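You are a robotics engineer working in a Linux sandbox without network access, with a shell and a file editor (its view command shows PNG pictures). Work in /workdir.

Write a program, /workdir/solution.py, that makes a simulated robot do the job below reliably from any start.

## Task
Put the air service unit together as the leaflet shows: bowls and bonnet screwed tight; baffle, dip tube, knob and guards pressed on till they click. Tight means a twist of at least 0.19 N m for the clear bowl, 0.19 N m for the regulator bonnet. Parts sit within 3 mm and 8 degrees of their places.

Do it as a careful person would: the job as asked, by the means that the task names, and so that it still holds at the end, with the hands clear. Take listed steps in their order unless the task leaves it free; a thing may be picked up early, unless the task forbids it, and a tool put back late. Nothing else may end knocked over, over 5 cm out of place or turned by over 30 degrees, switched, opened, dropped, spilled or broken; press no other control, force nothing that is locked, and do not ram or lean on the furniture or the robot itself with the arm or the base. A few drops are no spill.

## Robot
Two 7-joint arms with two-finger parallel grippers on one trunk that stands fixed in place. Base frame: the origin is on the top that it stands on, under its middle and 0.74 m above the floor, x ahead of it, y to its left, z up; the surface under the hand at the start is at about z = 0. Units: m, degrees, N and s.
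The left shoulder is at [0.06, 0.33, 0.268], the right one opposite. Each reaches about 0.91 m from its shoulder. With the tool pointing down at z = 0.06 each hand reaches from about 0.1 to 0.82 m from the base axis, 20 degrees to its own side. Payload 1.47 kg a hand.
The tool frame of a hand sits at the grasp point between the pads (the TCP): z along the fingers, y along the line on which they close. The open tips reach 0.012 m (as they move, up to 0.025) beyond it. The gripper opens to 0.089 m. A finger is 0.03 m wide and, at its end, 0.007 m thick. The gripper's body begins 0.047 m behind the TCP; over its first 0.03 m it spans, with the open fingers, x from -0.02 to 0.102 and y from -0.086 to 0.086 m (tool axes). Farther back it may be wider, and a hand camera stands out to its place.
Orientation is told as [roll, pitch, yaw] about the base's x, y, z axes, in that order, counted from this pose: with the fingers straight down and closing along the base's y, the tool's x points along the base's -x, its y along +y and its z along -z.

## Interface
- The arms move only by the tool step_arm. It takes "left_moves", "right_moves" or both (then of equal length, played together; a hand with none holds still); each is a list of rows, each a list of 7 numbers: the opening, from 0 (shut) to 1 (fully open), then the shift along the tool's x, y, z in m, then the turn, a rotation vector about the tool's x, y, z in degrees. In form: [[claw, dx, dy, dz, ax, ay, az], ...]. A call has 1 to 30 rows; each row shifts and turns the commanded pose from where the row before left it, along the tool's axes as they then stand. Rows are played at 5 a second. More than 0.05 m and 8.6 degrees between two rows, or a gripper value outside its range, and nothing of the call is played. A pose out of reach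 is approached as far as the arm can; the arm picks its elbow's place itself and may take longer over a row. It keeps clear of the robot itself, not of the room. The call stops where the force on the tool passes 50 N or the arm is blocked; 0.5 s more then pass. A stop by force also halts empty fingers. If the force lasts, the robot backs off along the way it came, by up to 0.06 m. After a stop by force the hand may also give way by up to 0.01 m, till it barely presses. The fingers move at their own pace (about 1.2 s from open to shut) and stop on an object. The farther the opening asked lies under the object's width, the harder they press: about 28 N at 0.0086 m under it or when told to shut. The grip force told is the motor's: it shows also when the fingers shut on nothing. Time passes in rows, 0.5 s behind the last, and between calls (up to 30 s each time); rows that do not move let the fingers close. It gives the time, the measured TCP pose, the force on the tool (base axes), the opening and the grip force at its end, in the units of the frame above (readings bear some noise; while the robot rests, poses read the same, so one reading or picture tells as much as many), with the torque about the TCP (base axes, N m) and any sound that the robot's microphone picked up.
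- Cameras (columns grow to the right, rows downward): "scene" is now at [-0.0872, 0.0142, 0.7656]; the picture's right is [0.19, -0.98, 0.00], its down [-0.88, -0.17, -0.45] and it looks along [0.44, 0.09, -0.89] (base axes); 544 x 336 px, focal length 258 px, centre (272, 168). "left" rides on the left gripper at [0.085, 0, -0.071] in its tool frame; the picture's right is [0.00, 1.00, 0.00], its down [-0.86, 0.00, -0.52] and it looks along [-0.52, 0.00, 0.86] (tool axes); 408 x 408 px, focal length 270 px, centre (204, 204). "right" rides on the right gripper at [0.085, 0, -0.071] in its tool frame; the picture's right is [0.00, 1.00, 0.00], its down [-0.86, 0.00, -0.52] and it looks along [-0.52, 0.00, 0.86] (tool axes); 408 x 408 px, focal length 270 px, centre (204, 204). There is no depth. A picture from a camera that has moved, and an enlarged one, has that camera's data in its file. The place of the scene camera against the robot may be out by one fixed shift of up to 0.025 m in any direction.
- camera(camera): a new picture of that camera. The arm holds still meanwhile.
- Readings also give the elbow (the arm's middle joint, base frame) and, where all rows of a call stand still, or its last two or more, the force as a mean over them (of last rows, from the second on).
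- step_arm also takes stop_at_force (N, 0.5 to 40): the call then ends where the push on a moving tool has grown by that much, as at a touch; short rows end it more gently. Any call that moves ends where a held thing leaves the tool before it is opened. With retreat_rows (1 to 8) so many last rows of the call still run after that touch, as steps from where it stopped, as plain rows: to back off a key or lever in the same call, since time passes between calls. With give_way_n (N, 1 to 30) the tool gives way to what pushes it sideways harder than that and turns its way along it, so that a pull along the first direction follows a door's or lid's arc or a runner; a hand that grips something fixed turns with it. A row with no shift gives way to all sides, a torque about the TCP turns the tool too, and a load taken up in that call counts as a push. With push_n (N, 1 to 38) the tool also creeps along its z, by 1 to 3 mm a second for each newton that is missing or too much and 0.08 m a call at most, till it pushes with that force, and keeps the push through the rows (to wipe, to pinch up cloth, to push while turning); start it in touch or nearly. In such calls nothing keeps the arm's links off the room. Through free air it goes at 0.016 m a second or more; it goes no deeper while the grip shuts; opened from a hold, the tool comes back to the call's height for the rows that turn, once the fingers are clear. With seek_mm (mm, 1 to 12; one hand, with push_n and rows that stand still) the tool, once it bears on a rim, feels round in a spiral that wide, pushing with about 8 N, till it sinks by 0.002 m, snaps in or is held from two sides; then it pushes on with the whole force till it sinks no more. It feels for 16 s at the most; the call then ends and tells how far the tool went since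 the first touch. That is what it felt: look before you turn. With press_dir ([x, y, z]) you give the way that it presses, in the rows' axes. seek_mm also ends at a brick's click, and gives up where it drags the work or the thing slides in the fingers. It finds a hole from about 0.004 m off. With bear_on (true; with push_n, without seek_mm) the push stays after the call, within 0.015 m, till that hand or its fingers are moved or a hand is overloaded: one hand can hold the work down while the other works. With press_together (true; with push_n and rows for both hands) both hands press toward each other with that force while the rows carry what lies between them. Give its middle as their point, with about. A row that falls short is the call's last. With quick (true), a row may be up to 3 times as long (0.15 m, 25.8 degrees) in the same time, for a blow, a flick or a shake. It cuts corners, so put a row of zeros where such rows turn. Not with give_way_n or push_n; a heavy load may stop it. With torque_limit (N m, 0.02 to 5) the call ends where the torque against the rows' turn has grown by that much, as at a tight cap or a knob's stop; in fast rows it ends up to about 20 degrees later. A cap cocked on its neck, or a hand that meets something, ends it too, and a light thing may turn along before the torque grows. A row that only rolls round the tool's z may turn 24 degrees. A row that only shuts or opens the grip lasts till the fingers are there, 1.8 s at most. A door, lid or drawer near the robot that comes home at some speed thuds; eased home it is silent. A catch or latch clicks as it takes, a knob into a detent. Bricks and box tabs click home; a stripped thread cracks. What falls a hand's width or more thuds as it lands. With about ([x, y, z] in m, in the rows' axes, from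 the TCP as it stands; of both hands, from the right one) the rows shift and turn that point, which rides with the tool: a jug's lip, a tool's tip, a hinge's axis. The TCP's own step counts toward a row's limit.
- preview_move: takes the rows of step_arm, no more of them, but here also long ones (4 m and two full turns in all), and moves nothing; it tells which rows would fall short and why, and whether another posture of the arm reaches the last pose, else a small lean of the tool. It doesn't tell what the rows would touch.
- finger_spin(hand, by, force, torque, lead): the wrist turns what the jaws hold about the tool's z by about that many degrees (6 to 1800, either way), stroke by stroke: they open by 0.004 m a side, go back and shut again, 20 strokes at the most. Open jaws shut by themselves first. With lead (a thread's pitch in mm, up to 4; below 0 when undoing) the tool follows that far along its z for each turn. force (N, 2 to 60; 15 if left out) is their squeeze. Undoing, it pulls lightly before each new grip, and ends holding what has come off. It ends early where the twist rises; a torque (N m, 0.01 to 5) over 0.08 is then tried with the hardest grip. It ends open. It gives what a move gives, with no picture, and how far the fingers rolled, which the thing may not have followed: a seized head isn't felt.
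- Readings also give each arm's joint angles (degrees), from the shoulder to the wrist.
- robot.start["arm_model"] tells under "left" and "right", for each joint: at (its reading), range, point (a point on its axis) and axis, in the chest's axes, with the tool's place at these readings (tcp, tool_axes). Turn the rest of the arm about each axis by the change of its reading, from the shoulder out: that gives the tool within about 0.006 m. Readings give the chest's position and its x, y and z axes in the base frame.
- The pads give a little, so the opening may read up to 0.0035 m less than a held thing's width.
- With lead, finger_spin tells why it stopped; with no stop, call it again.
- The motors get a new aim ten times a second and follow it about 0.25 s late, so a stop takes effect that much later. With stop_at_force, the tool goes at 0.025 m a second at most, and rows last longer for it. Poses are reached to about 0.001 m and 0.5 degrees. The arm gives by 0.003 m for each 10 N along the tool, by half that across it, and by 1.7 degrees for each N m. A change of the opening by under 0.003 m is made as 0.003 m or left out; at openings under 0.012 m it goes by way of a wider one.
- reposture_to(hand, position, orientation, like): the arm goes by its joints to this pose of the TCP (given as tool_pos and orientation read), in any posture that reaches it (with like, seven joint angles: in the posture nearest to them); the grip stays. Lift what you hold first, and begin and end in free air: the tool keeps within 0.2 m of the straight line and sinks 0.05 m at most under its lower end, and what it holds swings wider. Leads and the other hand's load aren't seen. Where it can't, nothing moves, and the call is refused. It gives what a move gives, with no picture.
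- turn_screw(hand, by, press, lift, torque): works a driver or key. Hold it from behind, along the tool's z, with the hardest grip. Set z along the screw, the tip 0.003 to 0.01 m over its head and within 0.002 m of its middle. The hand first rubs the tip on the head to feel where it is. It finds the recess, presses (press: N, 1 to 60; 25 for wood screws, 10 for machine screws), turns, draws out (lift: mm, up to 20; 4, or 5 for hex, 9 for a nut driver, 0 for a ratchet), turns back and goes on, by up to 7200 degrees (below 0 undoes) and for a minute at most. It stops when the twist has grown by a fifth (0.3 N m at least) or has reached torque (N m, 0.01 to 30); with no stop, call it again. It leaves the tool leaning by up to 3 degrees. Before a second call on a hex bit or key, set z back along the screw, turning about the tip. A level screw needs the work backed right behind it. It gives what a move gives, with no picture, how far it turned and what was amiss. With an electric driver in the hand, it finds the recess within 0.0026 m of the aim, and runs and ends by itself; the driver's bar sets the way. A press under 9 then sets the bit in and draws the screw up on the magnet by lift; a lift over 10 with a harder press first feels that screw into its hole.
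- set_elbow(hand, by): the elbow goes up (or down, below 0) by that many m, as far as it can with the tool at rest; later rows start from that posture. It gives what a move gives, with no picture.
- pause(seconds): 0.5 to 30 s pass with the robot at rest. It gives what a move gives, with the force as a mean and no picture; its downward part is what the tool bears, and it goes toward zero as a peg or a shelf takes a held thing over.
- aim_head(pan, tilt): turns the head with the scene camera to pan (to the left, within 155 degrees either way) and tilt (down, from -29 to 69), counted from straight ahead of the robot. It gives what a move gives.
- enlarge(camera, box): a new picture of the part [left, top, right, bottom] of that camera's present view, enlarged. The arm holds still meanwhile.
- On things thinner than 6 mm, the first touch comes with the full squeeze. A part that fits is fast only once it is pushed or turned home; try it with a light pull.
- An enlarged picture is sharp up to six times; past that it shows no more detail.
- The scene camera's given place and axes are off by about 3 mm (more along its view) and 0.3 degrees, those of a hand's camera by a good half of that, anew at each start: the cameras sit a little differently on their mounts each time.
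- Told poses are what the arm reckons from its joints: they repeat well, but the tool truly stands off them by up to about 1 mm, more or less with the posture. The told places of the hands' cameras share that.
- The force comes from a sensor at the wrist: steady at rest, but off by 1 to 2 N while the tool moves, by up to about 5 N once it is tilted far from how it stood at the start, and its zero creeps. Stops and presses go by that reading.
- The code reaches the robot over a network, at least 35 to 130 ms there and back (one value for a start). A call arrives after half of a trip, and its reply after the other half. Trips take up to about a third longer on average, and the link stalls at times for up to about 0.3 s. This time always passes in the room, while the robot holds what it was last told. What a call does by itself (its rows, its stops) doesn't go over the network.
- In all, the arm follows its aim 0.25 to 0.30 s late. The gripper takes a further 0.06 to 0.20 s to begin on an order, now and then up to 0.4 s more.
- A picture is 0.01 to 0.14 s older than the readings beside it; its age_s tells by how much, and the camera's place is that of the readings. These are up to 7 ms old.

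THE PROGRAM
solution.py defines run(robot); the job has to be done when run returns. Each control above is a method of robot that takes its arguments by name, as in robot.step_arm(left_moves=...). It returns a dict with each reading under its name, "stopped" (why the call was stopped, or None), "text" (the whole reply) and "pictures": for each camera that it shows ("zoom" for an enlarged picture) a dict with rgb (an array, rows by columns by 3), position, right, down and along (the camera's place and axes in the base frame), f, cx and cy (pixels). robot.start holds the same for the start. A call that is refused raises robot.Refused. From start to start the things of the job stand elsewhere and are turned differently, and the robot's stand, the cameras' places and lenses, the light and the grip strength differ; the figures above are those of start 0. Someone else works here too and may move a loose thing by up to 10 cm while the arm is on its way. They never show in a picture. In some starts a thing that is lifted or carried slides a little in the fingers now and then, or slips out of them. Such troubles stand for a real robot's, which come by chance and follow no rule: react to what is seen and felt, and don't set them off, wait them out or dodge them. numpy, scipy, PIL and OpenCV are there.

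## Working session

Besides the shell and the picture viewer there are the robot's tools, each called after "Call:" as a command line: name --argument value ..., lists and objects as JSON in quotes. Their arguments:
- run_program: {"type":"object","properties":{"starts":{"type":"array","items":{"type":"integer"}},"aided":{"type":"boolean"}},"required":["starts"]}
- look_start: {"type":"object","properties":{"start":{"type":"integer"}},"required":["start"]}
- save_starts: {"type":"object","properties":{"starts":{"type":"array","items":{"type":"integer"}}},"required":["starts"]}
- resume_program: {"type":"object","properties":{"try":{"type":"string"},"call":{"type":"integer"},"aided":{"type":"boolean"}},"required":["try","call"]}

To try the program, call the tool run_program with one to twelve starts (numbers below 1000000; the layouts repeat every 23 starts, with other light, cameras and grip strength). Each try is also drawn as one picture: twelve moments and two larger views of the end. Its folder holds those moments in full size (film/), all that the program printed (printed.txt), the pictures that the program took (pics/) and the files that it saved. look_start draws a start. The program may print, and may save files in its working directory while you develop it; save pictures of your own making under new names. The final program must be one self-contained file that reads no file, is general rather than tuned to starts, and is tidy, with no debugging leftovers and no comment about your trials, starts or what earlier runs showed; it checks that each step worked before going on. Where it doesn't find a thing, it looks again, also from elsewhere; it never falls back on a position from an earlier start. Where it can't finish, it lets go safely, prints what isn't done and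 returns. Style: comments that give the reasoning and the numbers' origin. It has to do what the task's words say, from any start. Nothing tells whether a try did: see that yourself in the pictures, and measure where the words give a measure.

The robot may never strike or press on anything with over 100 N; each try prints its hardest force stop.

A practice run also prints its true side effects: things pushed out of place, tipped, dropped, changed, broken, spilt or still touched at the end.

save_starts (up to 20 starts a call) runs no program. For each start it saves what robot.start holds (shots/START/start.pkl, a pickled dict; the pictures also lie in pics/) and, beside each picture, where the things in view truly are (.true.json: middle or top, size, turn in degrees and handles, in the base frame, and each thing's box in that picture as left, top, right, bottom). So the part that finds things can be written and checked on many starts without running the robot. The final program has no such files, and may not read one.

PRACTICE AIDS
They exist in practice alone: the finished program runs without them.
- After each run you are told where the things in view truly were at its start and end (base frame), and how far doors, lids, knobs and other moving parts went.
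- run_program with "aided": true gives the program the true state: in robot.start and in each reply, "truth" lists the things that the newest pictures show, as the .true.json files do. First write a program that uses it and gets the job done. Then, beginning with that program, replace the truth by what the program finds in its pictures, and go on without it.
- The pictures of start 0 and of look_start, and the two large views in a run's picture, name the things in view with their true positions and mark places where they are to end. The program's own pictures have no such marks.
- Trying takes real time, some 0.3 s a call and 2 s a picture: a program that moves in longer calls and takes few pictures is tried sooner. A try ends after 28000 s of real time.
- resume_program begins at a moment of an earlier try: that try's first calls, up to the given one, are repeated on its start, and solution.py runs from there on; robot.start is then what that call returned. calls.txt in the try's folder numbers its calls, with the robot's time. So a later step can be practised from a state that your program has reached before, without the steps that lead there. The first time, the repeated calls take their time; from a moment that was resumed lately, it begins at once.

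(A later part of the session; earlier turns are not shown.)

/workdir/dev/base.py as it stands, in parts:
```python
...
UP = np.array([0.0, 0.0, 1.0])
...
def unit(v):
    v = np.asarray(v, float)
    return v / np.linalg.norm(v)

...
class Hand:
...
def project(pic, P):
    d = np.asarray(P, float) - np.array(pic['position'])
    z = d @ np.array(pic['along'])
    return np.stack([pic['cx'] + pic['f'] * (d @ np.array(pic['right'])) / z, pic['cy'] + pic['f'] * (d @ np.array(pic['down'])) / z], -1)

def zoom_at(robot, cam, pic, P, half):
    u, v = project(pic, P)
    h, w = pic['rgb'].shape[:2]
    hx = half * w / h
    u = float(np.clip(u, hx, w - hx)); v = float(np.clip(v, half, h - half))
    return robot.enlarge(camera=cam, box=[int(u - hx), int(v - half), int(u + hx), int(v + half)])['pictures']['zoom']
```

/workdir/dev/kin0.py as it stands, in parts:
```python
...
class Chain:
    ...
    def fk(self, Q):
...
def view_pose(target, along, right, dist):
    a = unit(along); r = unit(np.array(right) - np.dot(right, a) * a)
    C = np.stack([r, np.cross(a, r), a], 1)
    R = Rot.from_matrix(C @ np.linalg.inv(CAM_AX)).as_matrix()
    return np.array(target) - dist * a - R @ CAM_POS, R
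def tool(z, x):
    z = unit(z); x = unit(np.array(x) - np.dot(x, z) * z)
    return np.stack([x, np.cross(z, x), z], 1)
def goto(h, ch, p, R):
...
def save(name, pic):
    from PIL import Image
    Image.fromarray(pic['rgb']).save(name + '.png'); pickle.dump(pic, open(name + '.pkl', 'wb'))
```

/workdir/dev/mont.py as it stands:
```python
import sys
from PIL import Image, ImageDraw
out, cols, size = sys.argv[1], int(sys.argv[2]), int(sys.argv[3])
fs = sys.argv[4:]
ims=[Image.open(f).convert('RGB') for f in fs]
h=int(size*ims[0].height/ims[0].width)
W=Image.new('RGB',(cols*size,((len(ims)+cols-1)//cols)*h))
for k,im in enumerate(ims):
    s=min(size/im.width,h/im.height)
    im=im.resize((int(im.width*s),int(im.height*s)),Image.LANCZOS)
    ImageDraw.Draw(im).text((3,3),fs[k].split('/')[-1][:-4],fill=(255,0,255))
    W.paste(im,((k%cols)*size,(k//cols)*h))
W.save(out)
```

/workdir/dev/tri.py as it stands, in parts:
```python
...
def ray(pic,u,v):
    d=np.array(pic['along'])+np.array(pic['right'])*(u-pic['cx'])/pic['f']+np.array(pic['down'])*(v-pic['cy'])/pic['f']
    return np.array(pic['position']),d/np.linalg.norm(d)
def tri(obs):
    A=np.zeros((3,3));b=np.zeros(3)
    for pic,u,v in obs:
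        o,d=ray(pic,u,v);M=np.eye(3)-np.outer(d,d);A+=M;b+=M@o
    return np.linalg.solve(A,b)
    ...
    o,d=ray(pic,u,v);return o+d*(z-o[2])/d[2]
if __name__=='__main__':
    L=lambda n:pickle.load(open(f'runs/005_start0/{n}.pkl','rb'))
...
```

View /workdir/pics/a.png

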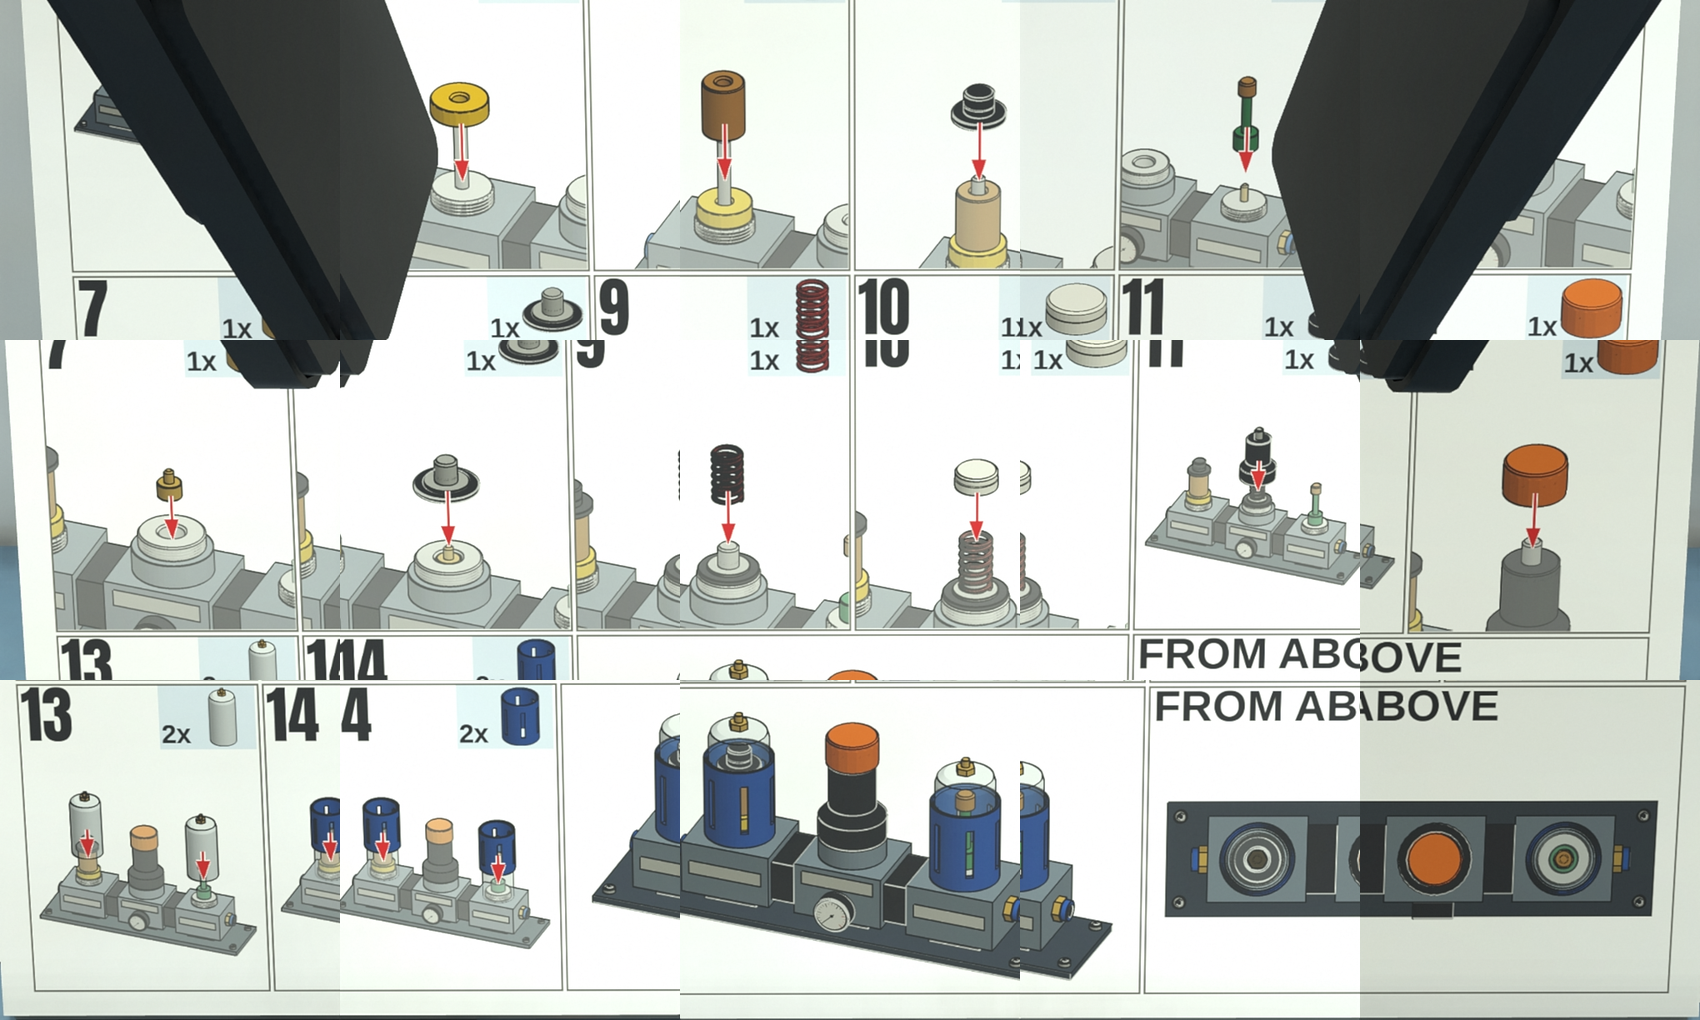

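```bash
cd /workdir
cat > dev/ov.py <<'EOF'
import pickle,sys,numpy as np,cv2,json
exec(open('dev/base.py').read()); exec(open('dev/kin0.py').read())
from PIL import Image
def balls(ch,Q):
    P,A,t,R=ch.fk(Q); s=ch.sign
    out=[]
    def line(a,b,r,n):
        for k in np.linspace(0,1,n): out.append((a+k*(b-a),r))
    up=unit((P[0,2]-P[0,1]))
    fa=A[0,4]*np.sign(A[0,4]@(P[0,4]-P[0,3]))
    side=A[0,1]*s; el=A[0,3]*s; wr=A[0,5]*s
    line(P[0,0]-[0,0,0.22],P[0,0],0.052,5)
    line(P[0,1]+SD*0.075*side,P[0,1]+SD*0.06*side+0.10*up,0.052,3)
    line(P[0,1]+0.15*up,P[0,1]+0.23*up,0.05,3)
    line(P[0,3],P[0,3],0.055,1)
    line(P[0,3]+ED*0.07*el,P[0,4]-0.26*fa+ED*0.05*el,0.05,3)
    line(P[0,4]-0.22*fa,P[0,4]-0.14*fa,0.045,3)
    line(P[0,4]-0.09*fa+WD*0.035*wr,P[0,4]+WD*0.055*wr,0.04,3)
    line(P[0,4],P[0,6]-0.09*R[0,:,2],0.045,3)
    line(P[0,6]-0.045*R[0,:,2],P[0,6],0.042,2)
    return out
SD,ED,WD=[int(a) for a in sys.argv[1:4]]
tiles=[]
def draw(pic,st,qs):
    im=cv2.resize(pic['rgb'],None,fx=1.5,fy=1.5)
    for side in ('left','right'):
        if side not in qs: continue
        ch=Chain(st,side)
        for c,r in balls(ch,qs[side]):
            d=(c-pic['position'])@pic['along']
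            if d<0.08: continue
            u=project(pic,c)*1.5
            cv2.circle(im,(int(u[0]),int(u[1])),int(1.5*pic['f']*r/d),(255,0,0),1)
    o=np.zeros((612,816,3),np.uint8); o[:im.shape[0],:im.shape[1]]=im
    return o
for s in (5,8):
    st=pickle.load(open(f'shots/{s}/start.pkl','rb'))
    tiles.append(draw(st['pictures']['scene'],st,{k:st[k+'_joint angles'] for k in ('left','right')})[:504])
st=pickle.load(open(f'shots/0/start.pkl','rb'))
t2=[draw(pickle.load(open('runs/006_start0/arm1.pkl','rb')),st,{'left':[5.7, -37.3, 0.1, 137.8, 0.0, 79.4, 5.9]}),draw(pickle.load(open('runs/006_start0/mast1.pkl','rb')),st,{'left':[5.7, -37.3, 0.1, 137.8, 0.0, 79.4, 5.9]})]
Image.fromarray(np.vstack([np.hstack(tiles),np.hstack(t2)])).save('pics/a.png')
EOF
python3 dev/ov.py 1 1 1
```

```text
(no output)
```

View /workdir/pics/a.png

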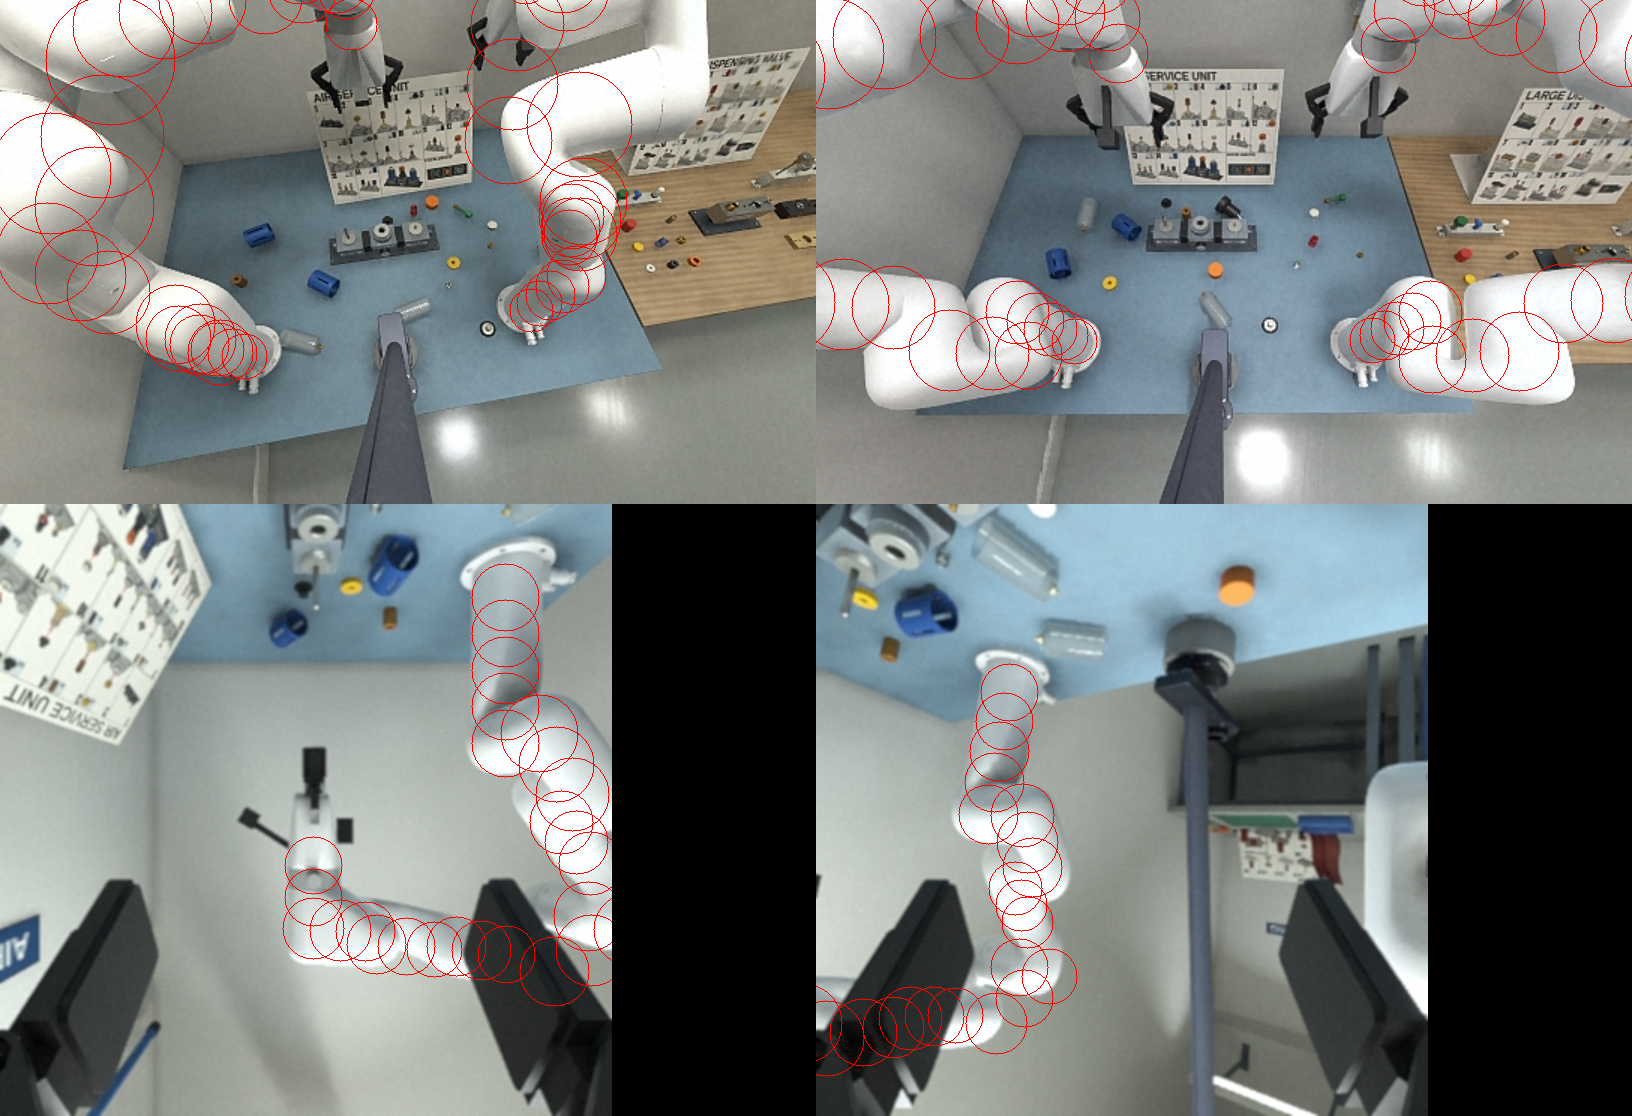

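```bash
cd /workdir; python3 - <<'EOF'
import re
s=open('dev/ov.py').read()
s=s.replace("line(P[0,1]+SD*0.075*side,P[0,1]+SD*0.06*side+0.10*up,0.052,3)","line(P[0,1]+SD*0.085*side,P[0,1]+SD*0.08*side+0.12*up,0.052,3)")
s=s.replace("line(P[0,1]+0.15*up,P[0,1]+0.23*up,0.05,3)","line(P[0,1]+0.13*up,P[0,1]+0.23*up,0.05,3)")
s=s.replace("line(P[0,3]+ED*0.07*el,P[0,4]-0.26*fa+ED*0.05*el,0.05,3)","line(P[0,3]+ED*0.085*el,P[0,4]-0.25*fa+ED*0.075*el,0.05,3)")
s=s.replace("for s in (5,8)","for s in (1,14)")
s=s.replace("draw(pickle.load(open('runs/006_start0/arm1.pkl','rb')),st,{'left':[5.7, -37.3, 0.1, 137.8, 0.0, 79.4, 5.9]})","draw(dict(json.load(open('runs/002_start0/pics/002_scene.json')),rgb=np.array(Image.open('runs/002_start0/pics/002_scene.png').convert('RGB'))),st,{k:st[k+'_joint angles'] for k in ('left','right')})")
open('dev/ov.py','w').write(s)
EOF
python3 dev/ov.py 1 -1 1
```

```text
(no output)
```

View /workdir/pics/a.png

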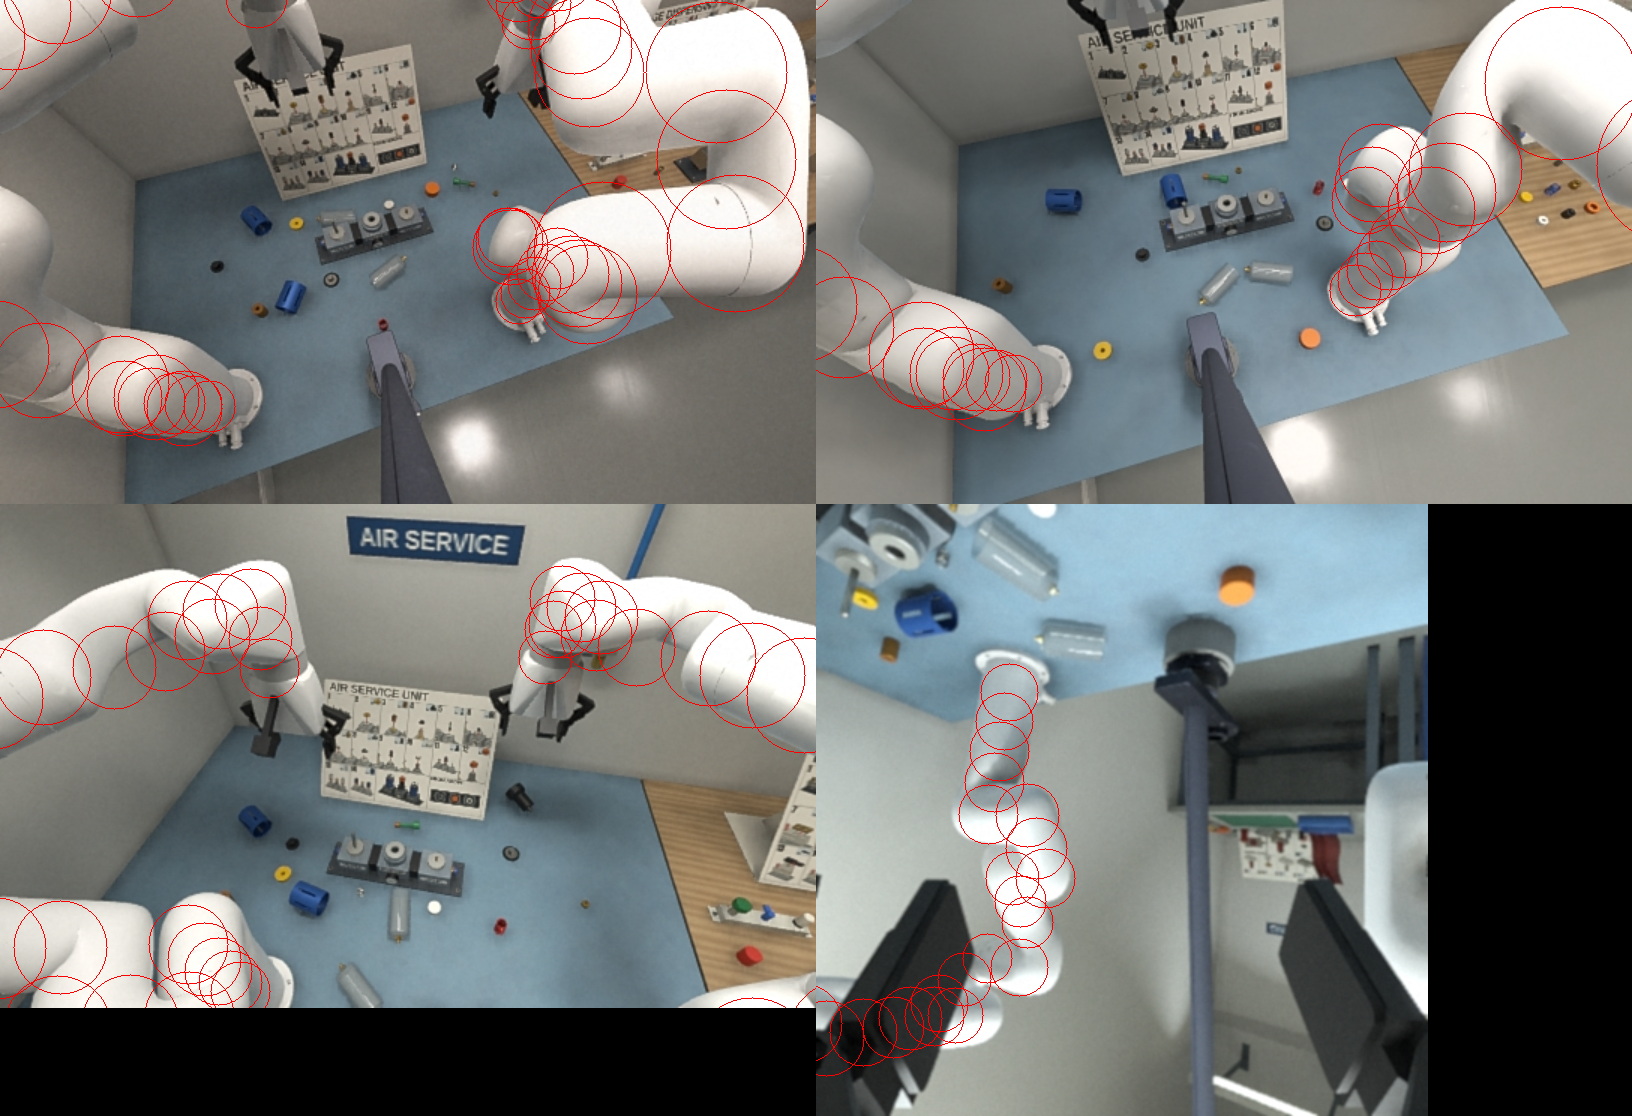

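```bash
cd /workdir; cat > dev/e4.py <<'EOF'
def run(robot):
    L, Rr = Hand(robot, 'left'), Hand(robot, 'right')
    CL, CR = Chain(robot.start,'left'), Chain(robot.start,'right')
    def shot(h,name,P=None,half=68):
        pic=robot.camera(camera=h.side)['pictures'][h.side]
        save(name, zoom_at(robot,h.side,pic,P,half))
    goto(Rr,CR,[0.35,-0.35,0.3],tool([0,0,-1],[1,0,0]))
    goto(L,CL,[0.35,0.3,0.3],tool([0,0,-1],[1,0,0]))
    def top(h,ch,name,c,half,right=[0,-1,0],d=0.24):
        if goto(h,ch,*view_pose(c,[0,0,-1],right,d)): shot(h,name+'_t',c,half)
        else: print('no',name)
    def low(h,ch,name,c,a,half,d=0.2):
        a=unit(a); r=np.cross(UP,a)
        if goto(h,ch,*view_pose(c,[a[0],a[1],-0.55],r,d)): shot(h,name+'_l',c,half)
        else: print('no',name)
    top(L,CL,'guard',[0.394,0.494,0.026],56,[1,0,0])
    top(L,CL,'dip',[0.462,0.136,0.009],45,[1,0,0])
    top(L,CL,'bowl',[0.235,0.109,0.022],75,[1,0,0])
    goto(L,CL,[0.40,0.3,0.3],tool([0,0,-1],[1,0,0]))
    low(L,CL,'baffle',[0.364,0.392,0.009],[-1,0.3,0],34,0.26)
    goto(L,CL,[0.35,0.3,0.3],tool([0,0,-1],[1,0,0]))
    top(Rr,CR,'bonnet',[0.582,-0.138,0.021],65,[1,0,0])
    goto(Rr,CR,[0.35,-0.3,0.3],tool([0,0,-1],[1,0,0]))
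    low(Rr,CR,'dia',[0.434,-0.113,0.01],[0,1,0],36)
    low(Rr,CR,'poppet',[0.34,-0.265,0.009],[0,-1,0],34)
    goto(Rr,CR,[0.35,-0.2,0.2],tool([0,0,-1],[1,0,0]))
    low(Rr,CR,'mspring',[0.255,-0.09,0.018],[-0.6,1,0],36)
    low(Rr,CR,'button',[0.274,0.043,0.006],[-0.2,1,0],34,0.26)
    goto(Rr,CR,[0.3,-0.1,0.2],tool([0,0,-1],[1,0,0]))
    low(Rr,CR,'knob',[0.094,-0.085,0.011],[-1,-0.2,0],36,0.28)
EOF
cat dev/base.py dev/kin0.py dev/e4.py > solution.py
```

```text
(no output)
```

Call:
run_program --starts '[0]'

```text
start 0: the program ran to its end; ended at 41 s after 37 calls; force stops 0; side effects: none; picture: runs/007_start0/film.png
truly, at the start (base frame, m): swirl ring middle [0.286, 0.38, 0.005], turned 99.0 degrees; poppet spring middle [0.278, 0.201, 0.008], turned -73.0 degrees; regulator diaphragm middle [0.434, -0.113, 0.01], turned 49.0 degrees; main spring middle [0.255, -0.09, 0.018], turned 69.0 degrees; spring button middle [0.274, 0.043, 0.006], turned -44.0 degrees; filter baffle middle [0.364, 0.392, 0.009], turned 163.0 degrees; clear bowl middle [0.235, 0.109, 0.022], turned -171.0 degrees; bowl guard middle [0.394, 0.494, 0.026], turned -119.0 degrees; clear bowl middle [0.101, 0.158, 0.022], turned 54.0 degrees; bowl guard middle [0.237, 0.297, 0.026], turned -9.0 degrees; regulator bonnet middle [0.582, -0.138, 0.021], turned -88.0 degrees; regulator knob middle [0.094, -0.085, 0.011], turned -171.0 degrees; dip tube middle [0.462, 0.136, 0.009], turned 97.0 degrees; leaflet middle [0.61, 0.165, 0.133], turned -90.0 degrees
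truly, at the end (base frame, m): swirl ring middle [0.286, 0.38, 0.005], turned 99.0 degrees; filter element middle [0.205, 0.468, 0.017], turned 115.0 degrees; main spring middle [0.255, -0.09, 0.018], turned 69.0 degrees; spring button middle [0.274, 0.043, 0.006], turned -44.0 degrees; filter baffle middle [0.364, 0.392, 0.009], turned 163.0 degrees; clear bowl middle [0.235, 0.109, 0.022], turned -171.0 degrees; bowl guard middle [0.394, 0.494, 0.026], turned -119.0 degrees; clear bowl middle [0.101, 0.158, 0.022], turned 54.0 degrees; bowl guard middle [0.237, 0.297, 0.026], turned -9.0 degrees; regulator knob middle [0.094, -0.085, 0.011], turned -171.0 degrees; dip tube middle [0.462, 0.136, 0.009], turned 97.0 degrees; leaflet middle [0.624, 0.167, 0.133], turned -93.0 degrees
like [ -4.  -37.4   0.  137.9   0.   79.6  -3.9]
like [  5.9 -37.2   0.  137.7  -0.   79.5   5.9]
like [ -5.3 -17.7   0.  150.6 -41.   51.9 111.9]
like [ 40.9  19.5   0.  106.9 -23.8  76.4 141.3]
like [ 65.2  -2.    0.  131.3 -12.8  79.7 160.7]
like [  5.  -26.9   0.  130.7  -0.   76.2   5. ]
like [  0.6  21.2   0.  107.9  -8.1  79.9 -12.6]
like [  5.9 -37.2   0.  137.7  -0.   79.5   5.9]
like [   6.1   17.     0.   111.6   39.1   54.7 -108. ]
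like [  5.9 -37.2   0.  137.8   0.   79.5   5.9]
like [ 11.1   1.    0.  144.9  50.4  39.5  59.9]
like [ 39.7  -1.3   0.  145.  -26.5  59.4 -32. ]
like [ 24.2 -28.5   0.  148.5   0.   60.1  24.2]
like [ 20.9 -15.6   0.  159.5  40.2  49.6  49.7]
like [ 37.1 -16.9   0.  159.8  52.2  34.7  72.5]
like [ 43.8 -25.3   0.  146.    0.   59.2  43.8]
like [ 46.8  -0.8   0.  135.7  17.9  71.1  25.8]
```

```bash
cd /workdir; cat > dev/rect.py <<'EOF'
# rectify a picture onto the plane through a part's axis, with a mm grid
import pickle,sys,numpy as np,cv2,json,os
exec(open('dev/base.py').read())
from PIL import Image
def rect(pic,base,axis,H,R,sc=8):
    base=np.array(base);axis=unit(axis);v=unit(np.array(pic['position'])-base-axis*H/2000)
    s=unit(np.cross(axis,v))
    hh=np.arange(H+6,-6,-1/sc);rr=np.arange(-R-5,R+5,1/sc)
    P=base+hh[:,None,None]*axis/1000+rr[None,:,None]*s/1000
    uv=project(pic,P).astype(np.float32)-.5
    im=cv2.remap(pic['rgb'],uv[...,0],uv[...,1],cv2.INTER_CUBIC)
    for h in range(0,int(H)+6,5):
        y=int(round((H+6-h)*sc)); im[y,::6]=(255,0,0); cv2.putText(im,str(h),(0,y),0,0.35,(255,0,0))
    for r in range(-25,26,5):
        x=int(round((r+R+5)*sc))
        if 0<=x<im.shape[1]: im[::6,x]=(255,0,0); cv2.putText(im,str(r),(x,10),0,0.35,(255,0,0))
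    return im
def hcat(t):
    h=max(a.shape[0] for a in t)
    return np.hstack([np.pad(a,((0,h-a.shape[0]),(0,4),(0,0))) for a in t])
if __name__=='__main__':
    L=lambda n:pickle.load(open(f'runs/007_start0/{n}.pkl','rb'))
    def ax(deg,tilt): return np.array([math.cos(math.radians(deg))*math.sin(math.radians(tilt)),math.sin(math.radians(deg))*math.sin(math.radians(tilt)),math.cos(math.radians(tilt))])
    t=[]
    for n,c,a,H,R in [('guard_t',[0.394,0.494,0.0255],ax(-29,90),64,26),('bowl_t',[0.235,0.109,0.022],ax(-171,90),99,22),('dip_t',[0.462,0.136,0.009],ax(97,94),60,10),('bonnet_t',[0.582,-0.138,0.021],ax(-139,100),76,25)]:
        t.append(rect(L(n),np.array(c)-a*H/2000,a,H,R,7))
    Image.fromarray(hcat(t)).save('pics/a.png')
EOF
python3 dev/rect.py; grep -v like runs/007_start0/printed.txt | head; cd runs/007_start0; python3 ../../dev/mont.py ../../pics/b.png 3 408 *_l.png
```

```text
(no output)
```

View /workdir/pics/a.png

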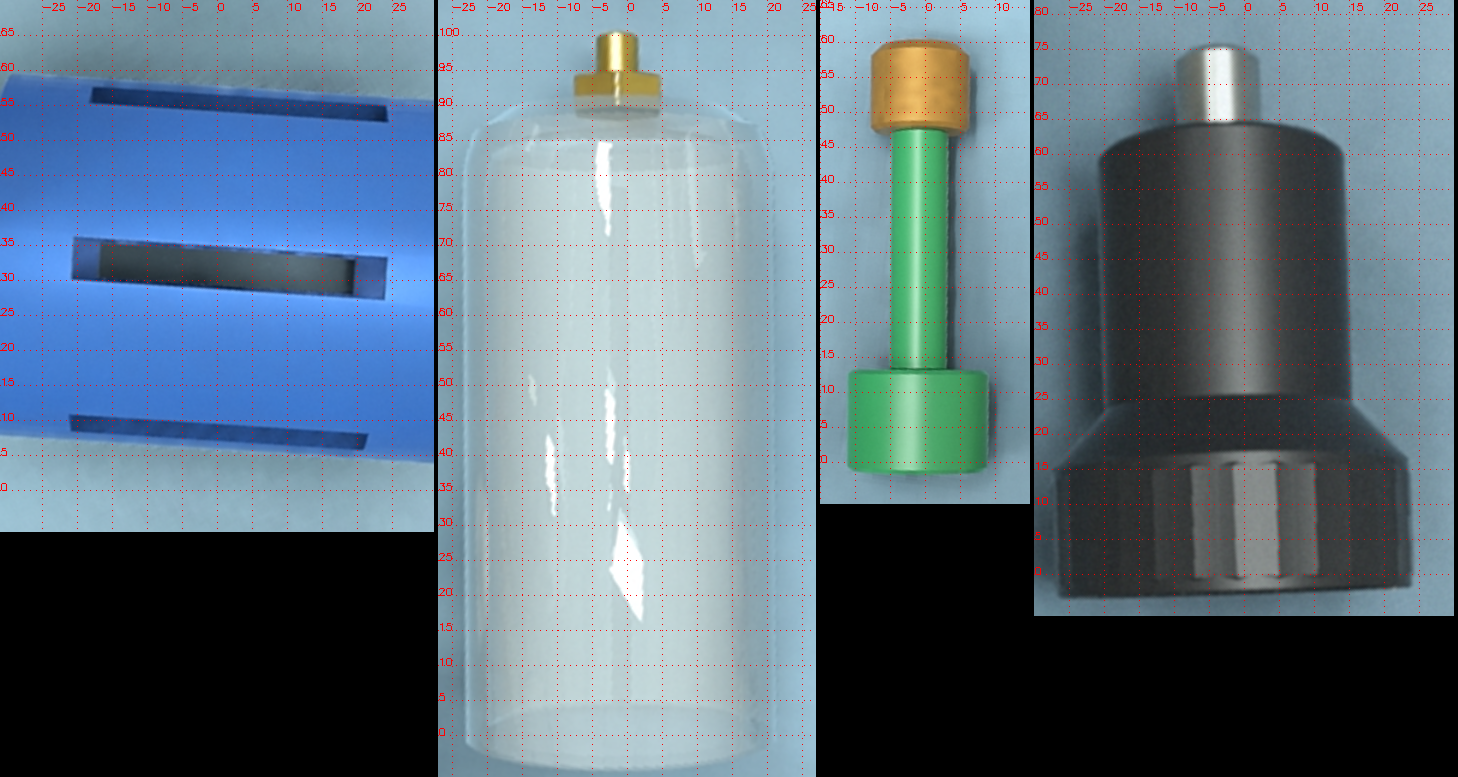

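View /workdir/pics/b.png

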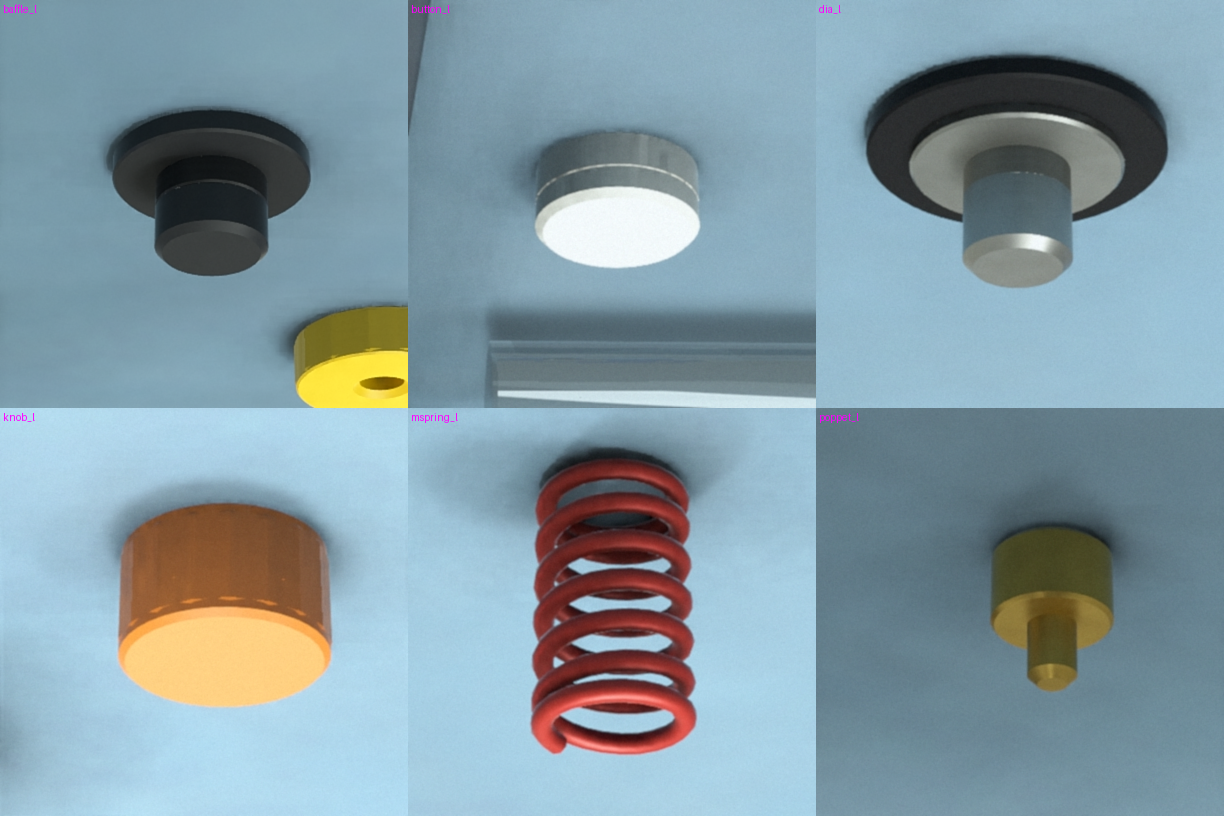

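```bash
cd /workdir; cat > /tmp/m.py <<'EOF'
import sys,pickle,json,numpy as np
sys.path.insert(0,'dev')
from tri import *
m=pickle.load(open('runs/006_start0/mast1.pkl','rb'))
def ony(pic,u,v,y):
    o,d=ray(pic,u,v);return np.round(o+d*(y-o[1])/d[1],3)
for n,(u,v,y) in {'pole0':(1196,715,0),'pole1':(1200,900,0),'pole2':(1212,1110,0),'poleL':(1186,900,0),'poleR':(1213,900,0),'platefrontL':(1155,685,0.026),'platefrontR':(1190,678,-0.026),'plateTopR':(1190,692,-0.026),'plateback':(1238,735,-0.026),'puckL':(1166,655,0.04),'puckc':(1200,645,0)}.items():
    print(n,ony(m,(u-816)/1.5,(v-504)/1.5,y))
s=json.load(open('runs/003_start0/pics/003_scene.json'))
b=pickle.load(open('runs/005_start0/body0.pkl','rb'))
def S(u,v): return (s,205+u/544*90,110+v/336*56)
print('leaf TL',tri([S(72,46),(b,27,5)]),'TR',tri([S(785,124),(b,308,6)]))
print('leaf BL',tri([S(55,515),(b,55,190)]),'BR',tri([S(710,611),(b,314,189)]))
for k in range(20):
    t=[x for c in ('scene','left','right') for x in json.load(open(f'shots/{k}/pics/000_{c}.true.json'))['things'] if x['name']=='leaflet']
    print(k,t[0]['centre'][:2] if t else None,t[0]['yaw'] if t else None,end='; ')
EOF
python3 /tmp/m.py; ls runs/003_start0/pics | head -12
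```

```text
pole0 [-0.011  0.     0.107]
pole1 [-0.079  0.     0.365]
pole2 [-0.191  0.     0.684]
poleL [-0.031  0.     0.366]
poleR [-0.129  0.     0.364]
platefrontL [0.065 0.026 0.093]
platefrontR [ 0.069 -0.026  0.095]
plateTopR [ 0.065 -0.026  0.112]
plateback [-0.115 -0.026  0.102]
puckL [0.022 0.04  0.023]
puckc [-0.003  0.     0.002]
leaf TL [0.64947561 0.3818312  0.27089501] TR [ 0.67333566 -0.05265659  0.26702457]
leaf BL [0.51439759 0.36596991 0.00725319] BR [ 0.53676482 -0.0585603  -0.01124859]
0 [0.61, 0.165] -90.0; 1 [0.627, -0.06] -90.0; 2 [0.627, -0.01] -90.0; 3 [0.617, 0.033] -89.0; 4 [0.627, 0.04] -90.0; 5 [0.556, -0.091] -88.0; 6 [0.568, -0.141] -89.0; 7 [0.627, 0.04] -90.0; 8 [0.627, 0.04] -90.0; 9 [0.572, -0.021] -90.0; 10 [0.627, 0.04] -90.0; 11 [0.577, 0.09] -90.0; 12 [0.627, 0.09] -90.0; 13 [0.627, 0.14] -90.0; 14 None None; 15 [0.627, 0.04] -90.0; 16 [0.577, 0.09] -90.0; 17 [0.617, 0.097] -88.0; 18 [0.577, 0.09] -90.0; 19 [0.627, 0.04] -90.0; 000_left.json
000_left.png
000_right.json
000_right.png
000_scene.json
000_scene.png
003_scene.json
003_scene.png
004_zoom.json
004_zoom.png
005_zoom.json
005_zoom.png
```

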